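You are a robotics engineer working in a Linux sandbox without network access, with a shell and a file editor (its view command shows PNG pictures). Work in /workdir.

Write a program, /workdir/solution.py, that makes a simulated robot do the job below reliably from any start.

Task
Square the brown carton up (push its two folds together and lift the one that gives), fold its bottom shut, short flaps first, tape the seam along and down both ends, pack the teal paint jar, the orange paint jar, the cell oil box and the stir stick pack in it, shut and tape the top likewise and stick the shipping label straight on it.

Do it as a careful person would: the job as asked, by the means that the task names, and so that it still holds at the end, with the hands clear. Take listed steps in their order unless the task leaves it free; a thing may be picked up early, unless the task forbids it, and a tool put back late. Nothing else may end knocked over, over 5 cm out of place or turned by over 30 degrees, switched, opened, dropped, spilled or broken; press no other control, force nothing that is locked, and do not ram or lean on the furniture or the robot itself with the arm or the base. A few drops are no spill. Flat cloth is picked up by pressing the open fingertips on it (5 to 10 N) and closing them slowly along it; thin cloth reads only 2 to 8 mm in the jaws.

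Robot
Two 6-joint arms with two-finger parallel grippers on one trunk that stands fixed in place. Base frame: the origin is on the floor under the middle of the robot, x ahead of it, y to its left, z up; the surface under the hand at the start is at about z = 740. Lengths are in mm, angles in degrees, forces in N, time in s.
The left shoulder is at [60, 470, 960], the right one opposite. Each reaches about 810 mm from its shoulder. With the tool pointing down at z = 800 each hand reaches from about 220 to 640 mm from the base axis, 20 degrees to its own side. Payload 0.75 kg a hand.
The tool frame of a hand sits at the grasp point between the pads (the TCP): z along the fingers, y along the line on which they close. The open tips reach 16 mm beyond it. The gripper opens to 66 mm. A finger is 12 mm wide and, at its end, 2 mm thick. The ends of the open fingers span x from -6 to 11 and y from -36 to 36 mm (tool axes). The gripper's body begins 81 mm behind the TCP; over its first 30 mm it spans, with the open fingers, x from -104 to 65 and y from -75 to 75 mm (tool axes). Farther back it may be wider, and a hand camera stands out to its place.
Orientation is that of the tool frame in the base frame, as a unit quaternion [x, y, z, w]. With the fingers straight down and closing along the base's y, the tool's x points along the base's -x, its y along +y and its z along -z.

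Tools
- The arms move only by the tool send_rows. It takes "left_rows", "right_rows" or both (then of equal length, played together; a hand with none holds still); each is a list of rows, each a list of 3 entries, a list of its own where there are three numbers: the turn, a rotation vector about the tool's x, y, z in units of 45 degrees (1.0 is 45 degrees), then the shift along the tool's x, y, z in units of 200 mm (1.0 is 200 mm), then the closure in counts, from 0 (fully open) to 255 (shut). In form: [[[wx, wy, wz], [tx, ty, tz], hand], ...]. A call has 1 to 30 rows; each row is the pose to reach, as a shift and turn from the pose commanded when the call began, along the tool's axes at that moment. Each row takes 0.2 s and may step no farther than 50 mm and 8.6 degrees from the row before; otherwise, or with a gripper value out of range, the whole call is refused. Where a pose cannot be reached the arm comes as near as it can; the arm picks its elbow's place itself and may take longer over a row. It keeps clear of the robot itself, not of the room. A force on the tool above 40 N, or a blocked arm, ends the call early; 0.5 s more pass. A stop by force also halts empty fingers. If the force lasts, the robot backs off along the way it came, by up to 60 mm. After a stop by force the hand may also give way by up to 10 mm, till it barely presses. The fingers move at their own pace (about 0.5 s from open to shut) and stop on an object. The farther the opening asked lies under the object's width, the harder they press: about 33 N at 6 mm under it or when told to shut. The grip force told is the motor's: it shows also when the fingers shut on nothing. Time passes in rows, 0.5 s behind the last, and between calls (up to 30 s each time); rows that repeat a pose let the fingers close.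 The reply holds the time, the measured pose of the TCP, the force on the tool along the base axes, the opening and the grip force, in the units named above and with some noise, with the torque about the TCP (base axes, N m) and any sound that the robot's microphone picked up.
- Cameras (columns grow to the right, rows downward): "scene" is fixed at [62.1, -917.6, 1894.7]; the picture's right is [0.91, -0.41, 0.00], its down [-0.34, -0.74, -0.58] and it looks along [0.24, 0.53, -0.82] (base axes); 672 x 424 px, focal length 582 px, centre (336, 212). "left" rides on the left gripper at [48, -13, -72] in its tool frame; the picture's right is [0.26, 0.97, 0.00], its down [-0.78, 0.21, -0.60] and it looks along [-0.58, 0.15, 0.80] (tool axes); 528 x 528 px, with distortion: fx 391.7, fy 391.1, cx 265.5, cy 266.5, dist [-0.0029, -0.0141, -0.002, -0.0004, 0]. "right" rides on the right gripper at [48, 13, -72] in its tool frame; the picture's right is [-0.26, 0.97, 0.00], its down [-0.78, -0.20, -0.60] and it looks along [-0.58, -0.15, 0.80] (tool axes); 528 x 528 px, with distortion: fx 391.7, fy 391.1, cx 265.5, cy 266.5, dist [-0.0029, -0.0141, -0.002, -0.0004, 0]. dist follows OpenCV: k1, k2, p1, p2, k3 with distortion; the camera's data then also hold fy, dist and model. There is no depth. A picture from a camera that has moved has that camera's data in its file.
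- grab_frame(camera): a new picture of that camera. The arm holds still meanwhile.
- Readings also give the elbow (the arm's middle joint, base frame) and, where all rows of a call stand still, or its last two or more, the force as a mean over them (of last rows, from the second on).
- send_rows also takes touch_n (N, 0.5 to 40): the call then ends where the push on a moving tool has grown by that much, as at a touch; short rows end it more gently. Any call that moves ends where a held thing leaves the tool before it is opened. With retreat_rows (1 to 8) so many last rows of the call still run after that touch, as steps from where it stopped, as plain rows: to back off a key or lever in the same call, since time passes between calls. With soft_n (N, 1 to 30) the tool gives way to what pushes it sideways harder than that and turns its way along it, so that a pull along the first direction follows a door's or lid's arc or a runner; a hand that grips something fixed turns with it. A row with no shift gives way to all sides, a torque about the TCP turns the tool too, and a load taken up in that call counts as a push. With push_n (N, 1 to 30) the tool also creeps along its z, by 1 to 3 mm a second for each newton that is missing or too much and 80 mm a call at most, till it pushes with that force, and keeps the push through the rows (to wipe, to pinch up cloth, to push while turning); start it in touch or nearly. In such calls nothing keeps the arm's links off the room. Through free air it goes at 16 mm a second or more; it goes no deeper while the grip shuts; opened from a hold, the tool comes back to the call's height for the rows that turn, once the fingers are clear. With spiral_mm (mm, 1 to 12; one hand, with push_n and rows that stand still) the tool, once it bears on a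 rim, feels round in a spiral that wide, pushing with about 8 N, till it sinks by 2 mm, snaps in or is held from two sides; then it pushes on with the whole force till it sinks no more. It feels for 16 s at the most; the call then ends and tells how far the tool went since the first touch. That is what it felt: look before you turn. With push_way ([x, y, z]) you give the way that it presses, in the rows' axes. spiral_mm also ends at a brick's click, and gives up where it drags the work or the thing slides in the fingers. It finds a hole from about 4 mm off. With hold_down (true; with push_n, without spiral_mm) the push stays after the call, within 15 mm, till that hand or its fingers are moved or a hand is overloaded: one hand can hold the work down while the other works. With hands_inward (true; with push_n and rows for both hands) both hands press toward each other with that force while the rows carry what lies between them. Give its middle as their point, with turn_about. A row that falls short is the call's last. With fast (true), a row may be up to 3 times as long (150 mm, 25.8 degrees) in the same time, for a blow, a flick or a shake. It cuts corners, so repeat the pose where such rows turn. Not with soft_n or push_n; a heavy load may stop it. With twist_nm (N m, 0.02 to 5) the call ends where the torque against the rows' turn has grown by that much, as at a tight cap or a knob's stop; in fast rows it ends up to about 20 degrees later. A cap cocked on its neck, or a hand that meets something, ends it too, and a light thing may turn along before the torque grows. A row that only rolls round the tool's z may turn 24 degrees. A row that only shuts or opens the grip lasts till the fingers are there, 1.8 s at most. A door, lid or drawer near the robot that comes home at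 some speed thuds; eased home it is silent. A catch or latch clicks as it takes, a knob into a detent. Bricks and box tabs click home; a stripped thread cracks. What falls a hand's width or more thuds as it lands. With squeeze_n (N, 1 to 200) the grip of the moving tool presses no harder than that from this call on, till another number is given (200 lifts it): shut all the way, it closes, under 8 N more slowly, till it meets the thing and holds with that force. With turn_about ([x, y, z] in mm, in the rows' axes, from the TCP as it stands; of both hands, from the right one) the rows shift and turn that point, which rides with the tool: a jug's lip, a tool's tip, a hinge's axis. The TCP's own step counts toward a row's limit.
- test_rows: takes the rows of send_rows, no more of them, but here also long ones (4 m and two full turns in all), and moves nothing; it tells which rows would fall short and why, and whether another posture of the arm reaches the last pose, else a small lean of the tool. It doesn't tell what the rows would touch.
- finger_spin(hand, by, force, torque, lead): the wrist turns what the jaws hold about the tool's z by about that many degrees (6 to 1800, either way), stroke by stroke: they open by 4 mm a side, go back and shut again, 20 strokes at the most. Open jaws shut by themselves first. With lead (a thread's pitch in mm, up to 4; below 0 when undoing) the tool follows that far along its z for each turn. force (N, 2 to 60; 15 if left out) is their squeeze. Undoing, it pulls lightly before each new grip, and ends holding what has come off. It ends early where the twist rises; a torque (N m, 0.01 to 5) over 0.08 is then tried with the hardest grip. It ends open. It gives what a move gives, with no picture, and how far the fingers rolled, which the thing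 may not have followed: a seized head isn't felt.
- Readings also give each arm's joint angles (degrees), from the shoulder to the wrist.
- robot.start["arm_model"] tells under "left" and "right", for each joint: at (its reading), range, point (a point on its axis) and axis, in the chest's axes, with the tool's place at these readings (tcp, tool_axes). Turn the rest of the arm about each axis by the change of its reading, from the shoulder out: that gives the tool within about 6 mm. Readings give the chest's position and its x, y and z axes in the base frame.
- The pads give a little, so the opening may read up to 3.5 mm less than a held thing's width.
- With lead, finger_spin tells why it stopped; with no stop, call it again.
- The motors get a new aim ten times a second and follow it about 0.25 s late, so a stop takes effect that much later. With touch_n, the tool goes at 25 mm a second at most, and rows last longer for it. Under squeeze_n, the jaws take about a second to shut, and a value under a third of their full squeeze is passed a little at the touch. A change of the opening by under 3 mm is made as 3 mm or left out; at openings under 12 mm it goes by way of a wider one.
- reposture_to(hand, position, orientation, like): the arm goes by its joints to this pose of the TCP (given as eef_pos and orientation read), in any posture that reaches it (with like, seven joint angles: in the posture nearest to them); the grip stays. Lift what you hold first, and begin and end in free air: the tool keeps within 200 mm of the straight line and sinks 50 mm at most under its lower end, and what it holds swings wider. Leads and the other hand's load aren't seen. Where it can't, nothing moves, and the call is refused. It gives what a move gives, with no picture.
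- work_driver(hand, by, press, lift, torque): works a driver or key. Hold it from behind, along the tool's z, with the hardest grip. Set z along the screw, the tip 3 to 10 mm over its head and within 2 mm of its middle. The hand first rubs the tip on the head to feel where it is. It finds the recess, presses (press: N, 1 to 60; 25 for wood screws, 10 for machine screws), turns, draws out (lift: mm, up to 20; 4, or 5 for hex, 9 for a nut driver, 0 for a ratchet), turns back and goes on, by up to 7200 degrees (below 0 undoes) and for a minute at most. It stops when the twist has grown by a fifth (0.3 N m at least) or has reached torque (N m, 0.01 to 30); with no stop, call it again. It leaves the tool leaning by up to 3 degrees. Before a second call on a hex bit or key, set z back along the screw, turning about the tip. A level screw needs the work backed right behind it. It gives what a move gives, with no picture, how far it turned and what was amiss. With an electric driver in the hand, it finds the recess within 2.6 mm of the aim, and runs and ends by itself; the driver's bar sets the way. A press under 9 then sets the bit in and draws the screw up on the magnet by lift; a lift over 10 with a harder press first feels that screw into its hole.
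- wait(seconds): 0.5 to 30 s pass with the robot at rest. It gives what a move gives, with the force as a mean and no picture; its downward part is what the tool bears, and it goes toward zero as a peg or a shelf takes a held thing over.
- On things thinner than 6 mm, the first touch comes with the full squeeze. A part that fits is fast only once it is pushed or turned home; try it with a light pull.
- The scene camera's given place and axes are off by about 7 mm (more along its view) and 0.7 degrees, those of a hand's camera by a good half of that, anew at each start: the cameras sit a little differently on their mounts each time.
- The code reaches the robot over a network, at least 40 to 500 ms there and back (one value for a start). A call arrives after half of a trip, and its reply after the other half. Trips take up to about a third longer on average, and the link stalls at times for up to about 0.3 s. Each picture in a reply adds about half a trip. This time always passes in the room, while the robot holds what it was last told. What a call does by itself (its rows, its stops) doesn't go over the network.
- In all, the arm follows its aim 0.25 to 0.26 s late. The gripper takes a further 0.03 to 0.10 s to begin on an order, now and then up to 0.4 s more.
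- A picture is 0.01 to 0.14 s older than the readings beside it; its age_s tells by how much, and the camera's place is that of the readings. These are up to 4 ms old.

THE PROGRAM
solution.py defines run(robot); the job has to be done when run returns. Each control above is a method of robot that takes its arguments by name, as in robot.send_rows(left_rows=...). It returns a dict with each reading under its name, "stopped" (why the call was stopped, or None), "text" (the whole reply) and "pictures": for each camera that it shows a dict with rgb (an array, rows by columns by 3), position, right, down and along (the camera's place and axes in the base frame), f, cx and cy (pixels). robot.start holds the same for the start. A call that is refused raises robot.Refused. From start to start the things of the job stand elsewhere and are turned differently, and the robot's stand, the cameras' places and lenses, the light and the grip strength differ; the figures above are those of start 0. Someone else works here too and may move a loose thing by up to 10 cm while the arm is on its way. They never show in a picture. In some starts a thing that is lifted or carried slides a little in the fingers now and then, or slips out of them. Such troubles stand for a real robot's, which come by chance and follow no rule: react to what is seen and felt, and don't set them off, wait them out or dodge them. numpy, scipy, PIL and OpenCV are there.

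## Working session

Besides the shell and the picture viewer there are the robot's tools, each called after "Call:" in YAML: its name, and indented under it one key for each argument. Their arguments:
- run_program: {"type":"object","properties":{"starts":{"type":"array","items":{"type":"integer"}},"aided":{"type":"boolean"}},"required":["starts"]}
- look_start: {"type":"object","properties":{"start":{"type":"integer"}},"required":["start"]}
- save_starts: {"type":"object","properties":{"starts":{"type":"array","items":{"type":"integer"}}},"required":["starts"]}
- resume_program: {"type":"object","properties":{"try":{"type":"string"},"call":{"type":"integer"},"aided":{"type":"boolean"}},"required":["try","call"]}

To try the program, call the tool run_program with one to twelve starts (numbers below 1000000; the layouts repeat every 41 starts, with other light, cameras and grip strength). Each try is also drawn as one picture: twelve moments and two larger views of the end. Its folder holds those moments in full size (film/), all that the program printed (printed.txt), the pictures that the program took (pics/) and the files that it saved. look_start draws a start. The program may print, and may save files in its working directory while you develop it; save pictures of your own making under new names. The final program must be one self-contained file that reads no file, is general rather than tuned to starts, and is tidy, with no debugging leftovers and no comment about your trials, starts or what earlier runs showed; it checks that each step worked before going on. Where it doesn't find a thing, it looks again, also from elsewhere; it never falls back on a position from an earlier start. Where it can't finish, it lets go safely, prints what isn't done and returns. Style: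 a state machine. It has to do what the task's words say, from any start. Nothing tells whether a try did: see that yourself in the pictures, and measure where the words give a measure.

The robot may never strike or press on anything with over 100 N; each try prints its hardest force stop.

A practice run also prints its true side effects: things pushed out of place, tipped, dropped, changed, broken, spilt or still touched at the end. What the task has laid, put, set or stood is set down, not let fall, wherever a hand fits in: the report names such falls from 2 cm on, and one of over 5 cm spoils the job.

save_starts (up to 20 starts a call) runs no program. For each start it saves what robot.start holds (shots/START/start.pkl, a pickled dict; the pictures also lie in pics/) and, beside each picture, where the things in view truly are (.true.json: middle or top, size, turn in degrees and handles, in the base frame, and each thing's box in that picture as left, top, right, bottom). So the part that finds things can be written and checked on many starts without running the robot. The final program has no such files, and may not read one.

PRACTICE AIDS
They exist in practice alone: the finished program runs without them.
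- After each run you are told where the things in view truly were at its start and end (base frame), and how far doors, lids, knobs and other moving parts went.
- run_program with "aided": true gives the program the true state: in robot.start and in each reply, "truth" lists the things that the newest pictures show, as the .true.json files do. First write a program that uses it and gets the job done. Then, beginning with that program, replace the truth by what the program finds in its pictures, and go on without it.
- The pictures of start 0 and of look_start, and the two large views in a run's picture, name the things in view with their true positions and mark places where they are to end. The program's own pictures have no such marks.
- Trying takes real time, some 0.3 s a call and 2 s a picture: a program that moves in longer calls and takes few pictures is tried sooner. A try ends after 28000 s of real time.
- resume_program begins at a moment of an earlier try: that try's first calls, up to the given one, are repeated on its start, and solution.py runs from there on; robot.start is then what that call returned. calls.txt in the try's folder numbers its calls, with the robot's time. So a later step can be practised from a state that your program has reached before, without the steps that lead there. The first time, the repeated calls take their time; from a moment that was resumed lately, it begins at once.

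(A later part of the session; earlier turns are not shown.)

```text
truly, at the start (base frame, mm): brown carton middle [374.0, -181.0, 742.0], turned -96.0 degrees; teal paint jar middle [416.0, 227.0, 769.0], turned -100.0 degrees; brown carton inside top [329.0, -176.0, 818.0], turned -96.0 degrees; orange paint jar middle [398.0, 128.0, 769.0], turned -100.0 degrees; cell oil box middle [320.0, 259.0, 766.0], turned -100.0 degrees; stir stick pack middle [302.0, 157.0, 761.0], turned -100.0 degrees; shipping label middle [534.0, 11.0, 815.0], turned -102.0 degrees; order board middle [353.0, 187.0, 744.0], turned -100.0 degrees; brown carton left bottom flap middle [292.0, -142.0, 748.0], turned to 0.0 degrees (shut 90.0, open 0.0); brown carton left wall middle [377.0, -151.0, 748.0], turned to 2.0 degrees (shut 90.0, open 0.0); brown carton front bottom flap middle [285.0, -172.0, 742.0], turned to 0.0 degrees (shut 90.0, open 0.0); brown carton left top flap middle [461.0, -159.0, 748.0], turned to 0.0 degrees (shut 90.0, open 0.0); rumpled yellow t-shirt middle [607.0, 283.0, 776.0], its own corners (two of the hem, then the upper outer ends) [[607.0, 363.0, 742.0], [618.0, 290.0, 742.0], [515.0, 236.0, 741.0], [690.0, 338.0, 741.0]], the middle of its top edge [594.0, 201.0, 745.0], 19% lying open; brown carton front top flap middle [462.0, -190.0, 742.0], turned to 0.0 degrees (shut 90.0, open 0.0); brown carton back bottom flap middle [270.0, -321.0, 751.0], turned to 0.0 degrees (shut 90.0, open 0.0); brown carton back wall middle [359.0, -330.0, 751.0], turned to 178.0 degrees (shut 90.0, open 0.0)
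truly, at the end (base frame, mm): brown carton middle [405.0, -101.0, 792.0], turned -37.0 degrees; shipping label middle [376.0, -134.0, 845.0], turned -127.0 degrees; red tape gun middle [451.0, -563.0, 777.0], turned -5.0 degrees; brown carton right top flap middle [414.0, -206.0, 837.0], turned to 93.6 degrees (shut 90.0, open 0.0); brown carton back top flap middle [338.0, -195.0, 843.0], turned to 90.4 degrees (shut 90.0, open 0.0); tape gun board middle [441.0, -573.0, 744.0], turned -98.0 degrees; brown carton back wall middle [315.0, -226.0, 792.0], turned to 91.5 degrees (shut 90.0, open 0.0); brown carton right wall middle [445.0, -229.0, 792.0], turned to 88.5 degrees (shut 90.0, open 0.0); brown carton front top flap middle [382.0, -132.0, 843.0], turned to 90.4 degrees (shut 90.0, open 0.0)
truly, parts that move: brown carton left bottom flap turns from 90 (shut) to 0 (open) degrees: 0 at the start, 0 to 162.3 on the way, 89.7 at the end; brown carton left wall turns from 90 (shut) to 0 (open) degrees: 2 at the start, 2 to 135 on the way, 88.5 at the end; brown carton front bottom flap turns from 90 (shut) to 0 (open) degrees: 0 at the start, -2.6 to 90.5 on the way, 90 at the end; brown carton left top flap turns from 90 (shut) to 0 (open) degrees: 0 at the start, 0 to 159.9 on the way, 92.5 at the end; brown carton front top flap turns from 90 (shut) to 0 (open) degrees: 0 at the start, -1.8 to 90.5 on the way, 90.4 at the end; brown carton back bottom flap turns from 90 (shut) to 0 (open) degrees: 0 at the start, -14 to 90.6 on the way, 90 at the end; brown carton back wall turns from 90 (shut) to 0 (open) degrees: 178 at the start, 45 to 178 on the way, 91.5 at the end; brown carton right wall turns from 90 (shut) to 0 (open) degrees: 2 at the start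, 2 to 135 on the way, 88.5 at the end
bring carton: a pose was out of reach

start 345: the program ran to its end; ended at 2371 s after 1073 calls; force stops 0; side effects: none; picture: runs/156_start345/film.png
truly, at the start (base frame, mm): teal paint jar middle [429.0, 70.0, 769.0], turned -79.0 degrees; brown carton inside top [405.0, -224.0, 818.0], turned -112.0 degrees; orange paint jar middle [449.0, -28.0, 769.0], turned -79.0 degrees; cell oil box middle [328.0, 65.0, 766.0], turned -79.0 degrees; stir stick pack middle [349.0, -36.0, 761.0], turned -79.0 degrees; shipping label middle [582.0, -40.0, 815.0], turned -69.0 degrees; brown carton back wall middle [389.0, -380.0, 751.0], turned to 178.0 degrees (shut 90.0, open 0.0); brown carton back top flap middle [471.0, -414.0, 751.0], turned to 0.0 degrees (shut 90.0, open 0.0); brown carton right wall middle [377.0, -408.0, 744.0], turned to 2.0 degrees (shut 90.0, open 0.0); brown carton right top flap middle [456.0, -440.0, 744.0], turned to -0.0 degrees (shut 90.0, open 0.0); brown carton back bottom flap middle [307.0, -346.0, 751.0], turned to 0.0 degrees (shut 90.0, open 0.0); brown carton right bottom flap middle [299.0, -375.0, 744.0], turned to -0.0 degrees (shut 90.0, open 0.0); brown carton front top flap middle [528.0, -275.0, 742.0], turned to 0.0 degrees (shut 90.0, open 0.0); brown carton left wall middle [457.0, -213.0, 748.0], turned to 2.0 degrees (shut 90.0, open 0.0); brown carton left top flap middle [536.0, -246.0, 748.0], turned to 0.0 degrees (shut 90.0, open 0.0); order board middle [385.0, 10.0, 744.0], turned -79.0 degrees
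truly, at the end (base frame, mm): brown carton middle [400.0, -218.0, 792.0], turned -37.0 degrees; shipping label middle [374.0, -255.0, 845.0], turned 50.0 degrees; brown carton back top flap middle [330.0, -310.0, 843.0], turned to 90.6 degrees (shut 90.0, open 0.0); brown carton right top flap middle [408.0, -321.0, 835.0], turned to 96.0 degrees (shut 90.0, open 0.0); brown carton front top flap middle [377.0, -249.0, 843.0], turned to 90.6 degrees (shut 90.0, open 0.0); brown carton back wall middle [307.0, -341.0, 792.0], turned to 90.1 degrees (shut 90.0, open 0.0); brown carton right wall middle [438.0, -344.0, 792.0], turned to 89.9 degrees (shut 90.0, open 0.0); brown carton left top flap middle [299.0, -238.0, 836.0], turned to 95.2 degrees (shut 90.0, open 0.0); red tape gun middle [454.0, -645.0, 777.0], turned 20.0 degrees; brown carton left wall middle [268.0, -215.0, 792.0], turned to 89.9 degrees (shut 90.0, open 0.0); tape gun board middle [452.0, -657.0, 744.0], turned -74.0 degrees
truly, parts that move: brown carton back wall turns from 90 (shut) to 0 (open) degrees: 178 at the start, 45 to 178 on the way, 90.1 at the end; brown carton back top flap turns from 90 (shut) to 0 (open) degrees: 0 at the start, -0.9 to 90.7 on the way, 90.6 at the end; brown carton right wall turns from 90 (shut) to 0 (open) degrees: 2 at the start, 2 to 135 on the way, 89.9 at the end; brown carton right top flap turns from 90 (shut) to 0 (open) degrees: -0 at the start, -0 to 164.2 on the way, 96 at the end; brown carton back bottom flap turns from 90 (shut) to 0 (open) degrees: 0 at the start, -18.7 to 90.8 on the way, 90 at the end; brown carton right bottom flap turns from 90 (shut) to 0 (open) degrees: -0 at the start, -0 to 168.3 on the way, 89.7 at the end; brown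 carton front top flap turns from 90 (shut) to 0 (open) degrees: 0 at the start, -2.2 to 90.7 on the way, 90.6 at the end; brown carton left wall turns from 90 (shut) to 0 (open) degrees: 2 at the start, 2 to 135 on the way, 89.9 at the end
tape bottom: stopped in row 13 (right hand): the held thing left the tool; the commanded pose is now the measured one
pack teal jar: the teal paint jar seems to have moved

start 359: the program ran to its end; ended at 1781 s after 1007 calls; force stops 0; side effects: none; picture: runs/156_start359/film.png
truly, at the start (base frame, mm): brown carton middle [386.0, -336.0, 742.0], turned -96.0 degrees; teal paint jar middle [425.0, -50.0, 769.0], turned -108.0 degrees; brown carton inside top [341.0, -331.0, 818.0], turned -96.0 degrees; orange paint jar middle [394.0, -146.0, 769.0], turned -108.0 degrees; cell oil box middle [334.0, -6.0, 766.0], turned -108.0 degrees; stir stick pack middle [303.0, -104.0, 761.0], turned -108.0 degrees; shipping label middle [577.0, -29.0, 815.0], turned -92.0 degrees; brown carton left wall middle [389.0, -306.0, 748.0], turned to 2.0 degrees (shut 90.0, open 0.0); brown carton back wall middle [371.0, -485.0, 751.0], turned to 178.0 degrees (shut 90.0, open 0.0); brown carton left bottom flap middle [304.0, -297.0, 748.0], turned to 0.0 degrees (shut 90.0, open 0.0); brown carton front bottom flap middle [297.0, -327.0, 742.0], turned to 0.0 degrees (shut 90.0, open 0.0); brown carton back bottom flap middle [282.0, -476.0, 751.0], turned to 0.0 degrees (shut 90.0, open 0.0); brown carton left top flap middle [473.0, -314.0, 748.0], turned to 0.0 degrees (shut 90.0, open 0.0); brown carton front top flap middle [474.0, -344.0, 742.0], turned to 0.0 degrees (shut 90.0, open 0.0); brown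 carton back top flap middle [459.0, -494.0, 751.0], turned to 0.0 degrees (shut 90.0, open 0.0); red tape gun middle [433.0, -707.0, 777.0], turned -2.0 degrees
truly, at the end (base frame, mm): brown carton middle [404.0, -297.0, 792.0], turned -39.0 degrees; shipping label middle [379.0, -327.0, 845.0], turned -127.0 degrees; brown carton back top flap middle [335.0, -390.0, 843.0], turned to 90.3 degrees (shut 90.0, open 0.0); brown carton front top flap middle [380.0, -327.0, 843.0], turned to 90.3 degrees (shut 90.0, open 0.0); brown carton left top flap middle [305.0, -315.0, 839.0], turned to 90.2 degrees (shut 90.0, open 0.0); brown carton left wall middle [274.0, -292.0, 792.0], turned to 88.1 degrees (shut 90.0, open 0.0); red tape gun middle [443.0, -706.0, 777.0], turned -1.0 degrees
truly, parts that move: brown carton left wall turns from 90 (shut) to 0 (open) degrees: 2 at the start, 2 to 135 on the way, 88.1 at the end; brown carton back wall turns from 90 (shut) to 0 (open) degrees: 178 at the start, 45 to 178 on the way, 91.9 at the end; brown carton left bottom flap turns from 90 (shut) to 0 (open) degrees: 0 at the start, 0 to 161.6 on the way, 89.7 at the end; brown carton front bottom flap turns from 90 (shut) to 0 (open) degrees: 0 at the start, -2 to 90.4 on the way, 90 at the end; brown carton back bottom flap turns from 90 (shut) to 0 (open) degrees: 0 at the start, -16.5 to 90.4 on the way, 90 at the end; brown carton left top flap turns from 90 (shut) to 0 (open) degrees: 0 at the start, 0 to 161.9 on the way, 90.2 at the end; brown carton front top flap turns from 90 (shut) to 0 (open) degrees: 0 at the start, -1.1 to 90.4 on the way, 90.3 at the end; brown carton back top flap turns from 90 (shut) to 0 (open) degrees: 0 at the start, -1.6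 to 90.3 on the way, 90.3 at the end

start 354: the program ran to its end; ended at 2055 s after 1178 calls; force stops 2, the hardest at 43 N; side effects: order board was pushed out of place; picture: runs/156_start354/film.png
truly, at the start (base frame, mm): teal paint jar middle [430.0, 126.0, 769.0], turned -98.0 degrees; brown carton inside top [319.0, -248.0, 818.0], turned -96.0 degrees; orange paint jar middle [416.0, 27.0, 769.0], turned -98.0 degrees; cell oil box middle [333.0, 155.0, 766.0], turned -98.0 degrees; stir stick pack middle [319.0, 53.0, 761.0], turned -98.0 degrees; shipping label middle [542.0, 1.0, 815.0], turned -89.0 degrees; brown carton front top flap middle [452.0, -261.0, 742.0], turned to 0.0 degrees (shut 90.0, open 0.0); brown carton left top flap middle [451.0, -231.0, 748.0], turned to 0.0 degrees (shut 90.0, open 0.0); brown carton back top flap middle [437.0, -410.0, 751.0], turned to 0.0 degrees (shut 90.0, open 0.0); brown carton left wall middle [366.0, -222.0, 748.0], turned to 2.0 degrees (shut 90.0, open 0.0); brown carton back wall middle [348.0, -401.0, 751.0], turned to 178.0 degrees (shut 90.0, open 0.0); order board middle [369.0, 84.0, 744.0], turned -98.0 degrees; brown carton left bottom flap middle [282.0, -214.0, 748.0], turned to 0.0 degrees (shut 90.0, open 0.0); brown carton front bottom flap middle [275.0, -243.0, 742.0], turned to 0.0 degrees (shut 90.0, open 0.0); brown carton back bottom flap middle [260.0, -392.0, 751.0], turned to 0.0 degrees (shut 90.0, open 0.0); label feeder middle [568.0, 2.0, 777.0], turned -89.0 degrees
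truly, at the end (base frame, mm): brown carton middle [444.0, -210.0, 792.0], turned -87.0 degrees; cell oil box middle [333.0, -189.0, 767.0], turned -52.0 degrees; stir stick pack middle [390.0, -175.0, 789.0], turned 4.0 degrees; shipping label middle [542.0, 1.0, 815.0], turned -89.0 degrees; brown carton right top flap middle [370.0, -287.0, 847.0], turned to 78.5 degrees (shut 90.0, open 0.0); brown carton back top flap middle [291.0, -225.0, 882.0], turned to -0.2 degrees (shut 90.0, open 0.0); brown carton front top flap middle [444.0, -210.0, 881.0], turned to -0.3 degrees (shut 90.0, open 0.0); brown carton right wall middle [374.0, -325.0, 793.0], turned to 87.7 degrees (shut 90.0, open 0.0); red tape gun middle [454.0, -611.0, 777.0], turned -7.0 degrees; brown carton left top flap middle [364.0, -142.0, 862.0], turned to 54.4 degrees (shut 90.0, open 0.0); tape gun board middle [449.0, -620.0, 744.0], turned -100.0 degrees; brown carton back wall middle [291.0, -226.0, 793.0], turned to 92.3 degrees (shut 90.0, open 0.0)
truly, parts that move: brown carton front top flap turns from 90 (shut) to 0 (open) degrees: 0 at the start, -1.5 to 3.9 on the way, -0.3 at the end; brown carton left top flap turns from 90 (shut) to 0 (open) degrees: 0 at the start, 0 to 95.2 on the way, 54.4 at the end; brown carton back top flap turns from 90 (shut) to 0 (open) degrees: 0 at the start, -1.5 to 4.2 on the way, -0.2 at the end; brown carton left wall turns from 90 (shut) to 0 (open) degrees: 2 at the start, 2 to 135 on the way, 87.7 at the end; brown carton back wall turns from 90 (shut) to 0 (open) degrees: 178 at the start, 45 to 178 on the way, 92.3 at the end; brown carton left bottom flap turns from 90 (shut) to 0 (open) degrees: 0 at the start, 0 to 158.2 on the way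, 89.7 at the end; brown carton front bottom flap turns from 90 (shut) to 0 (open) degrees: 0 at the start, -2 to 90.4 on the way, 89.8 at the end; brown carton back bottom flap turns from 90 (shut) to 0 (open) degrees: 0 at the start, -15 to 90.4 on the way, 90.2 at the end
pack cell oil: the cell oil box seems to have moved
fold top short flaps: stopped in row 1 (right hand): the force on the tool passed its limit at 43 N (the readings are from after the stop); the commanded pose is now the measured one
fold top short flaps: a short flap does not go in far enough
fold top short flaps: a short flap does not go in far enough
fold top short flaps: a short flap does not go in far enough
fold top short flaps: stopped in row 1 (right hand): the force on the tool passed its limit at 41 N (the readings are from after the stop); the commanded pose is now the measured one
fold top short flaps: a short flap does not go in far enough
not done: fold top short flaps, fold top long flaps, tape top, stick label, check label, press label, restore board

start 374: the program ran to its end; ended at 2103 s after 971 calls; force stops 0; side effects: none; picture: runs/156_start374/film.png
truly, at the start (base frame, mm): brown carton middle [457.0, -317.0, 742.0], turned -59.0 degrees; teal paint jar middle [445.0, 121.0, 769.0], turned -96.0 degrees; brown carton inside top [419.0, -340.0, 818.0], turned -59.0 degrees; orange paint jar middle [434.0, 21.0, 769.0], turned -96.0 degrees; cell oil box middle [347.0, 146.0, 766.0], turned -96.0 degrees; stir stick pack middle [336.0, 44.0, 761.0], turned -96.0 degrees; shipping label middle [564.0, -69.0, 815.0], turned -80.0 degrees; order board middle [385.0, 77.0, 744.0], turned -96.0 degrees; brown carton left bottom flap middle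 [369.0, -335.0, 748.0], turned to 0.0 degrees (shut 90.0, open 0.0); brown carton front bottom flap middle [381.0, -362.0, 742.0], turned to 0.0 degrees (shut 90.0, open 0.0); brown carton left wall middle [441.0, -291.0, 748.0], turned to 2.0 degrees (shut 90.0, open 0.0); label feeder middle [589.0, -65.0, 777.0], turned -80.0 degrees; brown carton back bottom flap middle [458.0, -491.0, 751.0], turned to 0.0 degrees (shut 90.0, open 0.0); rumpled yellow t-shirt middle [607.0, 133.0, 776.0], its own corners (two of the hem, then the upper outer ends) [[607.0, 213.0, 742.0], [618.0, 140.0, 742.0], [515.0, 86.0, 741.0], [690.0, 188.0, 741.0]], the middle of its top edge [594.0, 51.0, 745.0], 19% lying open; brown carton left top flap middle [514.0, -247.0, 748.0], turned to 0.0 degrees (shut 90.0, open 0.0); brown carton front top flap middle [533.0, -271.0, 742.0], turned to 0.0 degrees (shut 90.0, open 0.0)
truly, at the end (base frame, mm): brown carton middle [402.0, -224.0, 792.0], turned -45.0 degrees; shipping label middle [371.0, -256.0, 845.0], turned 45.0 degrees; brown carton right top flap middle [396.0, -328.0, 835.0], turned to 95.7 degrees (shut 90.0, open 0.0); brown carton back top flap middle [321.0, -306.0, 843.0], turned to 90.6 degrees (shut 90.0, open 0.0); brown carton front top flap middle [375.0, -251.0, 843.0], turned to 90.7 degrees (shut 90.0, open 0.0); brown carton right wall middle [423.0, -354.0, 792.0], turned to 89.3 degrees (shut 90.0, open 0.0); brown carton back wall middle [294.0, -333.0, 792.0], turned to 90.7 degrees (shut 90.0, open 0.0); brown carton left top flap middle [299.0, -229.0, 835.0], turned to 96.5 degrees (shut 90.0, open 0.0)
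truly, parts that move: brown carton left bottom flap turns from 90 (shut) to 0 (open) degrees: 0 at the start, 0 to 161.5 on the way, 89.7 at the end; brown carton front bottom flap turns from 90 (shut) to 0 (open) degrees: 0 at the start, -2.1 to 90.7 on the way, 90 at the end; brown carton left wall turns from 90 (shut) to 0 (open) degrees: 2 at the start, 2 to 135 on the way, 89.3 at the end; brown carton back bottom flap turns from 90 (shut) to 0 (open) degrees: 0 at the start, -15.8 to 90.9 on the way, 90 at the end; brown carton left top flap turns from 90 (shut) to 0 (open) degrees: 0 at the start, 0 to 160.9 on the way, 96.5 at the end; brown carton front top flap turns from 90 (shut) to 0 (open) degrees: 0 at the start, -2.1 to 90.8 on the way, 90.7 at the end; brown carton back wall turns from 90 (shut) to 0 (open) degrees: 178 at the start, 45 to 178 on the way, 90.7 at the end; brown carton back top flap turns from 90 (shut) to 0 (open) degrees: 0 at the start, -0.9 to 90.7 on the way, 90.6 at the end

start 349: the program ran to its end; ended at 1600 s after 892 calls; force stops 0; side effects: none; picture: runs/156_start349/film.png
truly, at the start (base frame, mm): brown carton middle [341.0, -152.0, 742.0], turned -71.0 degrees; teal paint jar middle [418.0, 189.0, 769.0], turned -106.0 degrees; brown carton inside top [299.0, -167.0, 818.0], turned -71.0 degrees; orange paint jar middle [391.0, 93.0, 769.0], turned -106.0 degrees; cell oil box middle [326.0, 231.0, 766.0], turned -106.0 degrees; stir stick pack middle [298.0, 132.0, 761.0], turned -106.0 degrees; shipping label middle [565.0, 13.0, 815.0], turned -122.0 degrees; order board middle [352.0, 156.0, 744.0], turned -106.0 degrees; brown carton left wall middle [332.0, -124.0, 748.0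], turned to 2.0 degrees (shut 90.0, open 0.0); brown carton back wall middle [390.0, -294.0, 751.0], turned to 178.0 degrees (shut 90.0, open 0.0); brown carton left top flap middle [412.0, -96.0, 748.0], turned to 0.0 degrees (shut 90.0, open 0.0); brown carton front top flap middle [425.0, -124.0, 742.0], turned to 0.0 degrees (shut 90.0, open 0.0); brown carton back top flap middle [474.0, -265.0, 751.0], turned to 0.0 degrees (shut 90.0, open 0.0); brown carton left bottom flap middle [251.0, -152.0, 748.0], turned to 0.0 degrees (shut 90.0, open 0.0); brown carton front bottom flap middle [257.0, -181.0, 742.0], turned to 0.0 degrees (shut 90.0, open 0.0); brown carton back bottom flap middle [306.0, -323.0, 751.0], turned to 0.0 degrees (shut 90.0, open 0.0)
truly, at the end (base frame, mm): brown carton middle [408.0, -107.0, 792.0], turned -41.0 degrees; shipping label middle [385.0, -143.0, 845.0], turned -130.0 degrees; brown carton right top flap middle [411.0, -213.0, 837.0], turned to 93.0 degrees (shut 90.0, open 0.0); brown carton back top flap middle [336.0, -198.0, 843.0], turned to 90.3 degrees (shut 90.0, open 0.0); red tape gun middle [460.0, -606.0, 777.0], turned -14.0 degrees; brown carton right wall middle [441.0, -237.0, 792.0], turned to 88.2 degrees (shut 90.0, open 0.0); tape gun board middle [447.0, -612.0, 744.0], turned -107.0 degrees; brown carton back wall middle [312.0, -227.0, 792.0], turned to 91.8 degrees (shut 90.0, open 0.0); brown carton front top flap middle [383.0, -136.0, 843.0], turned to 90.4 degrees (shut 90.0, open 0.0)
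truly, parts that move: brown carton left wall turns from 90 (shut) to 0 (open) degrees: 2 at the start, 2 to 135 on the way, 88.2 at the end; brown carton back wall turns from 90 (shut) to 0 (open) degrees: 178 at the start, 45 to 178 on the way, 91.8 at the end; brown carton left top flap turns from 90 (shut) to 0 (open) degrees: 0 at the start, 0 to 159.8 on the way, 91.4 at the end; brown carton front top flap turns from 90 (shut) to 0 (open) degrees: 0 at the start, -1.4 to 90.4 on the way, 90.4 at the end; brown carton back top flap turns from 90 (shut) to 0 (open) degrees: 0 at the start, -1.3 to 90.4 on the way, 90.3 at the end; brown carton left bottom flap turns from 90 (shut) to 0 (open) degrees: 0 at the start, 0 to 159.8 on the way, 89.7 at the end; brown carton front bottom flap turns from 90 (shut) to 0 (open) degrees: 0 at the start, -2.1 to 90.4 on the way, 90 at the end; brown carton back bottom flap turns from 90 (shut) to 0 (open) degrees: 0 at the start, -16.3 to 90.5 on the way, 90 at the end
```

```bash
cd /workdir; cat src/76_pack.py; sed -n 110,179p src/70_erect.py
```

```text
# ---------------------------------------------------------------- packing

def roll_over(job):
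    """Carry the carton to its stand between the fingertips of both hands, which
    press on its end walls, and roll it over there."""
    place_box(job, spot_for(job), 40, 10)
    rig, left, right, box = job.rig, job.left, job.right, job.box
    place = stand_for(job, ON_BOTTOM, job.turn_y)
    depth, gap, seam = 69, 44, place.seam
    steep, flat = 64, 11        # in between, the tips' corners do not grip
    start = box.at(0, 0, -depth)
    low, high, end = (vec(*place.centre[:2], z)
                      for z in (start[2], TABLE + 155, TABLE + depth))

    def hand(arm, twist, centre, seam, dip, roll=0, out=0):
        az = seam if arm is right else seam + 180
        middle = centre - (HALF_LONG - 1 + out) * heading(az)
        level = tips_at(middle, aim(az, 0, twist + arm.side * roll))
        return level.turned(aim(az, dip) @ aim(az, 0).T,
                            middle + (gap / 2 + 1) * UP)

    def course(sense):
        return ([(start + up * UP, box.seam, steep, 0, 16) for up in (70, 0)]
                + [(start + up * UP, box.seam, steep) for up in (0, 14)]
                + [((start + low) / 2 + 14 * UP, (box.seam + seam) / 2, steep),
                   (low + 10 * UP, seam, 55), (low, seam, 45), (low, seam, flat)]
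                + [(high, seam, 0, sense * roll) for roll in (0, 60, 120, 180)]
                + [(end + up * UP, seam, flat, 180) for up in (12, -2)])

    def easiest(arm, sense):
        return max([(margin, twist) for twist in (90, -90)
                    for margin, _ in branches(arm, [
                        hand(arm, twist, *key) for key in course(sense)])],
                   default=(-1, 90))

    rated = {sense: [easiest(arm, sense) for arm in rig.arms]
             for sense in (1, -1)}
    sense = max(rated, key=lambda sense: min(rated[sense]))
    keys = course(sense)

    def both(*keys):
        return [[hand(arm, twist, *key) for key in keys]
                for arm, (_, twist) in zip(rig.arms, rated[sense])]

    def squeeze(key, force=10, mm=12):
        inward = force * heading(key[1])
        rig.move(*both(key), relax=False, push={left: -inward, right: inward},
                 mm=mm, deg=5)
        require(norm(left.pose.p - right.pose.p)
                > norm(left.target.p - right.target.p) - 13,
                "the carton slipped from between the hands")

    left.grip = right.grip = closure(gap)
    for arm, poses in zip(rig.arms, both(*keys)):
        job.enter(arm, poses)
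    job.confirm_box(left, right)
    rig.move(*both(keys[1]), mm=20)
    rig.settle(left, right)
    squeeze(keys[2], force=3, mm=5)
    for key in keys[2:-2]:
        squeeze(key)
    job.flaps = ALL_UP
    job.stands(place)
    for key in keys[-2:]:
        squeeze(key)
    rig.move(*both((end, seam, flat, 180, 8)), mm=5)
    rig.move(*both((end + 40 * UP, seam, 20, 180, 14),
                   (end + 130 * UP, seam, 25, 180, 35)))


def turn_over(job):
    if job.box.top == ON_FLAPS:
        roll_over(job)
    require(max(job.find_box()) < 20, "the carton does not stand open")


def holding(good, foot, axes):
    """The pose with the fingertips well below the top of a good."""
    depth = min(20, good.size[2] - 10)
    middle = foot + (good.size[2] - depth / 2) * UP
    return tips_at(middle - depth / 2 * axes[:, 2] / axes[2, 2], axes)


def sides(good, thing):
    """The azimuths in which the fingers can point to take a good."""
    if good.round:
        return range(5, 360, 30)
    return azimuth(thing.R[:, 0]) + vec(0, 180)


def footing(job, good):
    """The height of what a good stands on."""
    place = frame(job.seen[BOARD.name]).local(frame(job.seen[good.name]).p)
    return BOARD_TOP if np.abs(place).max() < 100 else 0


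def find_good(job, good):
    shape = good_shape(good, footing(job, good))
    return frame(job.find_again(shape, job.left, distance=300))


def pick(job, arm, good, ways):
    """Take a good. ways(its pose) gives the options, each a list of poses from
    above the grasp on; the chosen one is returned."""
    rig, foot = job.rig, footing(job, good)
    shape = good_shape(good, foot)
    thing = frame(job.find_again(shape, arm, distance=300), foot)
    arm.grip = closure(good.size[1] + 18)
    poses, above = job.enter(arm, *ways(thing))[1:], arm.goal
    rig.reach(arm, poses[0].raised(45), mm=20)
    seen = frame(job.confirm(shape, arm, within=8), foot)
    poses[0] = poses[0].shifted(seen.p - thing.p)
    require(rig.track(**{arm.name: [poses[0].raised(up) for up in (28, 14, 0)]},
                      limit=20), f"the fingers met the {good.name}")
    job.grasp(arm, above, squeeze_n=14)
    check_grip(arm, good.name, good.size[1])
    arm.carry(1, outline=[(x * good.size[0], 0, 45) for x in (-.5, .5)])
    return poses


def bring(job, arm, good, way, mm=20):
    job.rig.go(arm, way, mm=mm)
    check_grip(arm, good.name, good.size[1])


def release(job, arm, good, place):
    rig = job.rig
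    bring(job, arm, good, place.raised(22), mm=12)
    rig.settle(arm)
    rig.track(**{arm.name: [place.raised(10)]})
    rig.go(arm, place, mm=5, relax=False)
    arm.carry()
    del job.taken[arm]
    rig.grip(arm, closure(good.size[1] + 9), squeeze_n=200)
    rig.go(arm, place.raised(30), mm=10, relax=False)


def crowding(job, good, box):
    """How much room the hand lacks between a good and the carton."""
    return max(0, RELAY - (frame(job.seen[good.name]).p - box.centre) @ box.along)


def pass_on(job, good):
    """The left hand sets a good down beside the carton."""
    left, box = job.left, job.box
    relay = box.at(RELAY, 0, TABLE - box.top)

    def ways(thing):
        require(crowding(job, good, box) < 20,
                f"the {good.name} is too close to the carton")
        return [[grasp.raised(90), grasp, grasp.raised(55), put.raised(63), put]
                for dip in (80, 70, 90, 60) for roll in (0, 180)
                for az in sides(good, thing)
                for grasp in [holding(good, thing.p, aim(az, dip, roll))]
                for put in [holding(good, relay, box.aim(-90, dip, roll))]]

    poses = pick(job, left, good, ways)
    bring(job, left, good, poses[1], mm=12)
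    bring(job, left, good, poses[2])
    release(job, left, good, poses[3])
    job.seen[good.name] = vec(*relay[:2], box.seam - 90)
    job.rig.go(left, poses[3].shifted(40 * box.along + 110 * UP))
    job.park(left)


def stow(job, good):
    """The right hand puts a good from beside the carton into it."""
    right, box = job.right, job.box
    s, n, height = good.place
    facing, high = -90 * np.sign(n), 246 - good.size[2]
    put = holding(good, box.at(s, n, TABLE + height - box.top),
                  rot_z(box.seam + facing) @ rot_y(FITTING_DIP - good.dip)
                  @ rot_x(max(0, s / 3.5)) @ aim(0, good.dip))
    over = put.shifted((high - height) * UP - (s * box.along + n * box.across) / 3)

    def ways(thing):
        az = min(sides(good, thing),
                 key=lambda az: abs(wrap(az - box.seam + 90)))
        grasp = holding(good, thing.p + good.ahead * heading(az), aim(az, good.dip))
        lifted = Pose(grasp.p + high * UP, aim(az, FITTING_DIP))
        between = Pose((lifted.p + over.p) / 2, box.aim(facing / 2 - 45, FITTING_DIP))
        return [[lifted, grasp, lifted, between, over, put.raised(75), put]]

    poses = pick(job, right, good, ways)
    bring(job, right, good, poses[0].raised(20), mm=8)
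    bring(job, right, good, poses[1:4])
    job.packed.add(good)
    bring(job, right, good, poses[4], mm=14)
    release(job, right, good, put)
    job.rig.go(right, over)


def stands_out(view, places, colour):
    """Whether a colour shows at some places, more vivid than their ground."""
    rgb = sample(view.rgb, view.pixels(places)) / view.grey
    hue, saturation, value = cv2.split(
        cv2.cvtColor(rgb.astype(np.float32), cv2.COLOR_RGB2HSV))
    chroma = saturation * value
    ground, peak = np.percentile(
        chroma * (np.abs(wrap(hue - colour[0])) < 25), (50, 96))
    return peak - ground > .8 * np.median(chroma)


def shows_in_box(job, good):
    """Look down into the open carton for a good."""
    right, box = job.right, job.box
    right.grip = OPEN
    job.enter(right, *[[Pose(box.at(-20, -10, 170), box.aim(-75, dip))]
                       for dip in (108, 100)])
    floor = box.at(*np.mgrid[-88:89:4, -60:61:4][..., None], -70)
    return stands_out(job.rig.look(right), floor, good.colour)


def pack(job, good):
    if good not in job.packed:
        find_good(job, good)
        stand = stand_for(job, ON_BOTTOM)
        x, y, top = stand.at(-crowding(job, good, stand), 0, 0)
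        place_box(job, Box(x, y, stand.seam, top), 18, 12)
        pass_on(job, good)
        stow(job, good)
    if not shows_in_box(job, good):
        job.packed.remove(good)
        raise Trouble(f"the {good.name} is not in the carton")

    def corners(angle, tilt):
        """Both tips at the folds, the tube opened and rolled by two angles."""
        low = hinge + (LONG + 2) * (sin(tilt) * UP - cos(tilt) * u) - UP
        high = (hinge + (SHORT * cos(angle - tilt) + 3) * u
                + (SHORT * sin(angle - tilt) - below) * UP)
        return (tips_at(low, turn(-.6 * tilt * deep) @ holding.R),
                tips_at(high, pushing[1].R))

    for angle, force in ((32, 11), (46, 7.5), (60, 6), (72, 6)):
        press_folds(rig, (holding, corners(angle, 0)[1]), force * u, 4, mm=12)
        out, up = (right.tips - hinge) @ np.c_[u, UP]
        if angle > 40:
            below = 2 + np.clip(np.sqrt(SHORT ** 2 - (out - 3) ** 2) - up, 0, 20)
    for angle, tilt, force in ((80, 7, 7), (92, 18, 7), (106, 29, 7),
                               (120, 38, 7), (134, 47, 8),
                               (115, 33, 5), (95, 15, 2), (80, 2, 0)):
        press_folds(rig, corners(angle, tilt), force * u, mm=12)
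    back = right.target.shifted(65 * u)
    rig.move(holding.backed(15), back, mm=15)
    rig.move(blocking[0], back.raised(50))
    job.heaps = [(flat.at((-60, 0, SHORT)), 170)]
    skew = job.locate(LYING, (*values, 78), left, right, distance=480)[3]
    require(skew > 55, "the carton has sunk flat again")


def stand_carton(job):
    """Take the lying tube by its upper near flap and hang it bottom up."""
    rig, left, right = job.rig, job.left, job.right
    values = job.find_again(LYING, left, right, distance=480)
    flat, (yaw, skew) = frame(values), values[2:]
    deep = flat.R[:, 1]
    job.park(left)
    edge = flat.at((SHORT * (cos(skew) - .5), -FLAT_HALF[1], SHORT * sin(skew) + 5))
    stand = stand_for(job, ON_FLAPS)
    hang = stand.at(0, 84, 113)

    def way(roll):
        axes = aim(yaw + 90, 32, roll)
        bite = Pose(edge + 30 * deep + 8 * UP, axes)
        return [Pose(edge - 20 * deep + 150 * UP, axes),
                Pose(edge - 20 * deep + 35 * UP, axes), bite,
                bite.raised(125), Pose(hang + vec(-100, 0, 20), aim(5, 45, roll)),
                Pose(hang + vec(-50, 0, 25), aim(5, 70, roll)),
                Pose(hang, aim(5, 96, roll))]

    right.grip = OPEN
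    poses = job.enter(right, way(-90), way(90))
    job.confirm(LYING, right, None)
    rig.go(right, poses[1:3], mm=12)
    right.grip = SHUT
    rig.go(right, poses[2].raised(25), mm=8)
    check_grip(right, "carton", CARD)
    rig.go(right, poses[3], mm=15)
    check_grip(right, "carton", CARD)
    rig.go(right, poses[4:], mm=15, deg=4)
    set_down(job, stand)


def set_down(job, box):
    """Stand the carton that hangs from its far flap on a place."""
    rig, right = job.rig, job.right
    axes = min((box.aim(-90, 90, roll) for roll in (-90, 90)),
               key=lambda axes: norm(rotvec(axes.T @ right.target.R)))
    down = tips_at(box.at(0, 77, FLAP - 29), axes)
    rig.go(right, [down.raised(15), down], mm=15)
    rig.grip(right, closure(30))
    rig.go(right, down.raised(60))
    job.stands(box)
```

```bash
cd /workdir; ls runs/156_start354/pics | grep png | awk -F_ '$1>470 && $1<760' | tr '\n' ' ' | sed 's/.png//g'
```

```text
471_left 472_right 473_scene 494_left 497_right 498_scene 500_left 501_scene 503_left 505_right 506_scene 508_left 509_scene 513_left 530_right 531_scene 535_right 552_right 554_left 555_scene 557_left 559_right 560_scene 562_left 563_scene 567_left 584_right 585_scene 588_right 605_right 607_left 608_scene 610_left 612_right 613_scene 615_left 616_scene 620_left 637_right 638_scene 641_right 648_left 649_scene 651_left 653_right 654_scene 656_left 657_scene 661_left 679_right 680_scene 684_right 702_right 704_left 705_scene 707_left 709_right 710_scene 712_left 713_scene 716_left 733_right 734_scene 737_right 754_right 756_left 758_right 759_scene 
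```

```bash
cd /workdir; python dev/pm.py dev/a.png 4 0.75 runs/156_start354/pics/{620_left,637_right,641_right,648_left,656_left,661_left,679_right,684_right,702_right,737_right,754_right,758_right}.png; sed -n 1,60p src/50_model.py
```

```text
# ---------------------------------------------------------------- the carton

LONG, SHORT, WALL, FLAP, CARD = 210.0, 150.0, 101.0, 75.0, 3.5
HALF_LONG, HALF_SHORT = LONG / 2 + CARD, SHORT / 2 + CARD
SEAM = 140          # the seam's azimuth in which the gun can run along it
STAND_Y = -220      # as far right as the left hand can work
RELAY = 208         # where, along the seam, goods pass from hand to hand
NEAR, FAR = RIGHT, LEFT = -1, 1


class Box:
    """The standing carton. s runs along its seam toward the robot's left, n
    across it away from the robot, and h up from the top of its shut flaps."""

    def __init__(self, x, y, seam, top):
        self.seam, self.top = seam, top
        self.centre = vec(x, y, top)
        self.along, self.across = heading(seam), heading(seam - 90)
        self.block = Block(frame((x, y, seam)),
                           vec(HALF_LONG, HALF_SHORT, top - TABLE))

    def at(self, s, n, h):
        return self.centre + s * self.along + n * self.across + h * UP

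    def aim(self, off_seam, dip, roll=0):
        return aim(self.seam + off_seam, dip, roll)

    def on_short(self, end, angle, radius, n=0.0):
        """A point just outside the short flap that is folded by an angle."""
        inward = radius * sin(angle) - 5 * cos(angle)
        return self.at(end * (LONG / 2 + 2 - inward), n,
                       radius * cos(angle) + 4 * sin(angle) - 5)

    def on_long(self, side, angle, radius, s=0.0):
        inward = radius * sin(angle) - 5 * cos(angle)
        return self.at(s, side * (SHORT / 2 + 2 - inward),
                       radius * cos(angle) + 2 * sin(angle) - 2)


ON_FLAPS, ON_BOTTOM = TABLE + 178.8, TABLE + 106.5      # heights of its top


# A good's size is its length, its width in the jaws and its height. The jaws
# take it so far ahead of its middle, at a dip, and come to a place in the carton
# (s, n, height over the table) that leaves it out of the short flaps' way. The
# hand fits in there at FITTING_DIP, facing the nearer long wall.
Good = namedtuple("Good", "name colour size round ahead dip place")
GOODS = (
    Good("teal paint jar", TEAL, (54, 54, 42), True, 0, 68, (-15, 42, 18)),
    Good("orange paint jar", ORANGE, (54, 54, 42), True, 0, 68, (-15, -28, 18)),
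    Good("cell oil box", PURPLE, (75, 40, 36), False, 0, 68, (-4, -33, 50)),
    Good("stir stick pack", YELLOW, (105, 40, 26), False, 40, 86, (41, 50, 37)))
FITTING_DIP = 68


def cuboid(length, width, low, high):
    return np.array(list(product((-length / 2, length / 2),
                                 (-width / 2, width / 2), (low, high))))
```

View /workdir/dev/a.png

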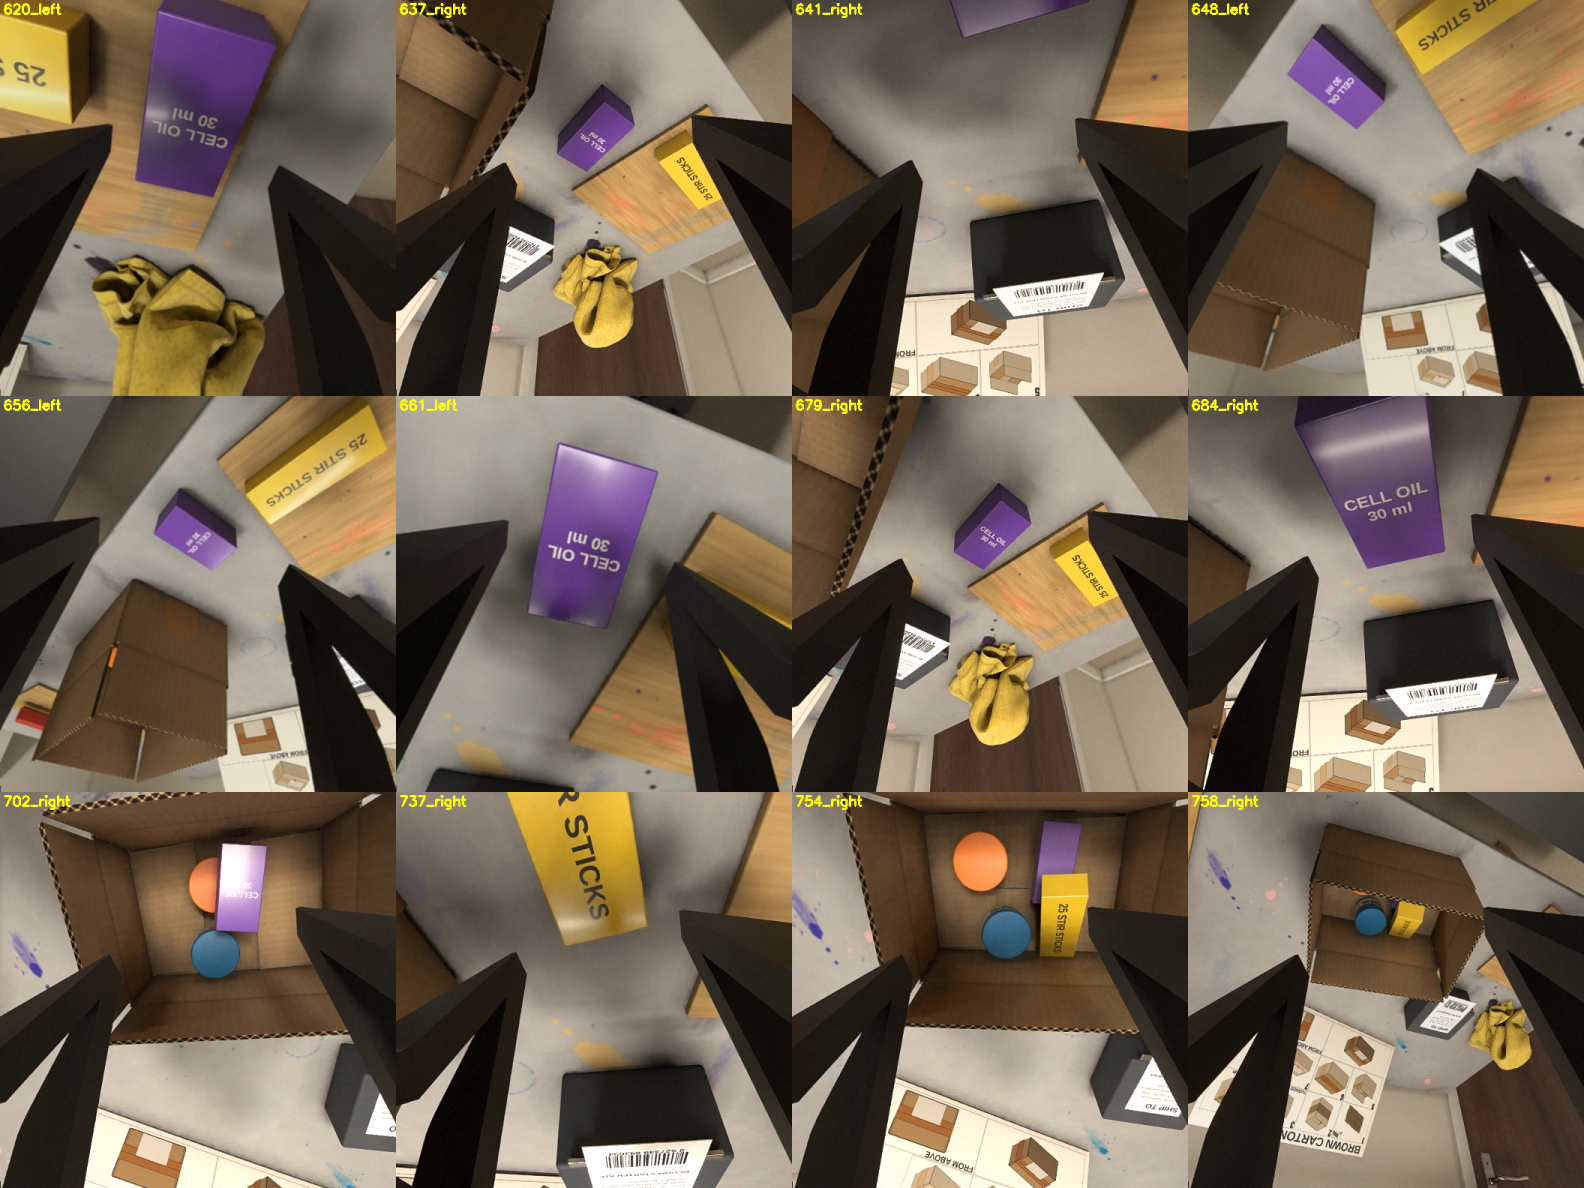

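```bash
cd /workdir; python - <<'E'
import re,glob,numpy as np
np.set_printoptions(precision=0,suppress=True,linewidth=150)
A={}
for f in sorted(glob.glob('runs/14[129]_*/log.txt')):
    st=None
    for l in open(f):
        if l.startswith('=='): st=l[3:].split(' @')[0]
        for m in re.finditer(r"\('(\w+)', '\[(-?\d+) (-?\d+)\]', ([\d.]+), ([\d.]+), (-?\d+)\)",l):
            A.setdefault((st,m[1]),{})[f]=[float(x) for x in m.groups()[1:]]
for k,v in A.items():
    a=np.array([x for x in v.values() if abs(x[0])<110])
    if len(a): print(k,len(a),*[np.percentile(a[:,i],[0,10,50,90,100]) for i in range(4)])
o1=A['pack cell oil','cell']; o2=A['pack stir sticks','cell']
print([(np.array(o2[f])-o1[f])[:2].astype(int).tolist() for f in o1 if f in o2 and np.abs(np.array(o2[f])-o1[f])[:2].max()>2])
E
cat src/72_flaps.py | sed -n 1,125p
```

```text
('pack teal jar', 'teal') 36 [-19. -18. -13. -10.  -7.] [34. 38. 43. 48. 50.] [741. 742. 743. 743. 743.] [ 5.  6.  8. 12. 14.]
('pack orange jar', 'teal') 31 [-19. -18. -13. -10.  -8.] [34. 37. 42. 49. 50.] [742. 742. 743. 743. 743.] [ 5.  6.  6. 11. 12.]
('pack orange jar', 'oran') 36 [-21. -18. -13.  -9.  -8.] [-40. -35. -30. -24. -23.] [742. 742. 743. 743. 743.] [ 5.  5.  6. 10. 12.]
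('pack cell oil', 'teal') 29 [-19. -18. -13. -10.  -8.] [34. 37. 43. 49. 50.] [742. 742. 743. 743. 743.] [ 5.  6.  6.  8. 10.]
('pack cell oil', 'oran') 31 [-21. -18. -12.  -9.  -8.] [-42. -35. -29. -24. -23.] [742. 742. 743. 743. 743.] [ 5.  5.  6.  8. 12.]
('pack cell oil', 'cell') 35 [-8. -7. -1.  1.  3.] [-43. -41. -34. -28. -27.] [784. 785. 785. 785. 786.] [ 5.  5.  6.  8. 10.]
('pack stir sticks', 'teal') 35 [-22. -20. -15. -11. -10.] [33. 37. 42. 48. 50.] [742. 742. 743. 743. 743.] [5. 6. 6. 7. 8.]
('pack stir sticks', 'cell') 35 [-8. -7. -3.  0.  2.] [-43. -41. -34. -29. -27.] [784. 785. 785. 785. 786.] [5. 5. 5. 6. 8.]
('pack stir sticks', 'stir') 35 [37. 39. 44. 46. 48.] [10. 13. 18. 23. 25.] [747. 747. 747. 748. 748.] [0. 0. 0. 1. 1.]
('fold top short flaps', 'teal') 12 [-24. -22. -19. -14. -11.] [39. 41. 44. 46. 53.] [742. 742. 743. 743. 743.] [5. 5. 6. 6. 6.]
('fold top short flaps', 'oran') 12 [-23. -21. -16. -11. -10.] [-36. -33. -30. -25. -23.] [742. 742. 743. 743. 743.] [5. 5. 5. 6. 6.]
('fold top short flaps', 'cell') 12 [-10. -10.  -6.  -0.   0.] [-39. -38. -34. -28. -26.] [784. 785. 785. 785. 785.] [5. 5. 5. 6. 6.]
('fold top short flaps', 'stir') 12 [35. 35. 38. 44. 46.] [15. 17. 20. 25. 26.] [747. 747. 747. 747. 747.] [0. 0. 0. 0. 0.]
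('pack stir sticks', 'oran') 27 [-21. -18. -12. -10.  -9.] [-42. -35. -29. -24. -23.] [742. 743. 743. 743. 743.] [5. 5. 5. 6. 8.]
[[-3, -1], [-4, 0]]
def left_strokes(box):
    """The left hand's options to fold the left short flap. Its open jaws, close
    to the side that is held, keep the tube square."""
    def way(roll):
        def stroke(angles, radius, n):
            return [tips_at(box.on_short(LEFT, angle, radius, n),
                            box.aim(180, 32 + angle / 11, roll))
                    for angle in angles]

        return (stroke([-55], 85, 40)
                + stroke((-20, -4, 10, 23, 36, 49, 60), 58, 40)
                + stroke([5], 58, 40)
                + stroke((5, 35, 55, 75, 93, 110, 70), 43, 0)
                + [stroke([70], 43, 0)[0].backed(80)])

    return way(180), way(0)


def push_left_short(job):
    """Fold the left short flap while the right hand holds the far flap."""
    rig, left = job.rig, job.left
    left.grip = closure(36)
    poses = job.enter(left, *left_strokes(job.box))
    rig.reach(left, poses[1])
    rig.track(left=poses[2:8], limit=22)
    rig.go(left, poses[8:10], mm=20)
    rig.track(left=poses[10:-2], limit=22)
    rig.go(left, poses[-2:], mm=20)


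def hand_over(job):
    """The left hand takes the near flap; the right one lets its flap go."""
    rig, left, right, box = job.rig, job.left, job.right, job.box
    vice = job.enter(left, *[
        [pose.backed(70), pose] for roll in (180, 0)
        for pose in [tips_at(box.at(77, -77, 42), box.aim(180, 27, roll))]])
    rig.settle(left)
    rig.go(left, vice[1], mm=14)
    rig.grip(left, SHUT, push={left: -UP})
    check_grip(left, "flap", CARD)
    rig.grip(right, closure(30))
    rig.go(right, Pose(right.target.p + 72 * UP - 8 * box.across,
                       turn(8 * box.along) @ right.target.R))


def inside(box, end, inset, h, n=14, lean=0):
    """The pose with the fingertips so far from an end wall, between the long
    flaps, and leaning toward that wall."""
    return tips_at(box.at(end * (LONG / 2 - inset), n, h),
                   turn(lean * end * box.across) @ box.aim(-90, 80))


def push_right_short(job):
    """Fold the right short flap. The fingertip slides outward on it, since a
    drag toward the hinge would pull the tube askew and jam the flap."""
    rig, left, right, box = job.rig, job.left, job.right, job.box

    def stroke(angles, n, radius=58):
        return [tips_at(box.on_short(RIGHT, angle, radius, n), box.aim(-90, 80))
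                for angle in angles]

    right.grip = SHUT
    job.enter(right, [inside(box, RIGHT, -35, 100, -50),
                      inside(box, RIGHT, -30, 50, -50),
                      inside(box, LEFT, 12, -45, lean=14)])
    rig.reach(right, inside(box, RIGHT, -28, 52, -50))
    rig.track([left.target], stroke((-5, 15, 33, 50, 60), -50))
    rig.go(right, stroke([5], -50) + stroke([5], 14), mm=20)
    rig.track([left.target], stroke((35, 55, 72), 14, 53) + stroke([88], 14)
              + stroke((104, 80), 14, 62))


def crease(job, end):
    """Press a short flap deep into the carton, so that it stays flat; farther
    while the carton is an open tube, which gives way. It may jam at first."""
    rig, left, right, box = job.rig, job.left, job.right, job.box
    last = 5 if box.top == ON_FLAPS else 12
    stroke = [inside(box, end, inset, h, lean=14) for inset, h in (
        (34, -17), (28, -29), (20, -37), (14, -41), (last + 2, -42), (last, -42),
        (last, -42))]
    for _ in range(3):
        rig.go(right, inside(box, end, 36, 0), mm=15)
        rig.track([left.target], stroke, limit=25)
        inset = LONG / 2 - end * (right.tips - box.centre) @ box.along
        rig.go(right, [inside(box, end, 36, -25), inside(box, end, 55, 55)], mm=20)
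        if inset < 18:
            return
    raise Trouble("a short flap does not go in far enough")


def fold_shorts(job):
    """Fold both short flaps while a long flap is held, and take the carton to
    the place where it is taped."""
    rig, right = job.rig, job.right
    place_box(job, stand_for(job, job.box.top), 40, 14)
    if ease(job.left, *left_strokes(job.box)) < 6:
        place_box(job, stand_for(job, job.box.top, STAND_Y + 25), 15, 5)
    take_flap(job, FAR)
    push_left_short(job)
    hand_over(job)
    job.flaps = max(job.flaps, (0, 0, 55, 0))
    job.find_box(right)
    push_right_short(job)
    job.flaps = SHORTS_DOWN
    crease(job, RIGHT)
    rig.go(right, inside(job.box, LEFT, 36, 55))
    crease(job, LEFT)
    rig.go(right, inside(job.box, RIGHT, 80, 100))
    take_flap(job, NEAR, check=False)
    leave_vice(job)
    carry(job, spot_for(job))


def take_flap(job, side, check=True):
    rig, right, box = job.rig, job.right, job.box
    right.grip = closure(40)
    pinch = job.enter(right, *[
        [tips_at(box.at(0, 77 * side, FLAP + up), box.aim(-90, 90, roll))
         for up in (20, -50)] for roll in (90, -90)])
    rig.settle(right)
    if check:
        job.confirm_box(job.left)
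    rig.go(right, pinch[1], mm=15)
    rig.grip(right, SHUT)
    check_grip(right, "flap", CARD)
```

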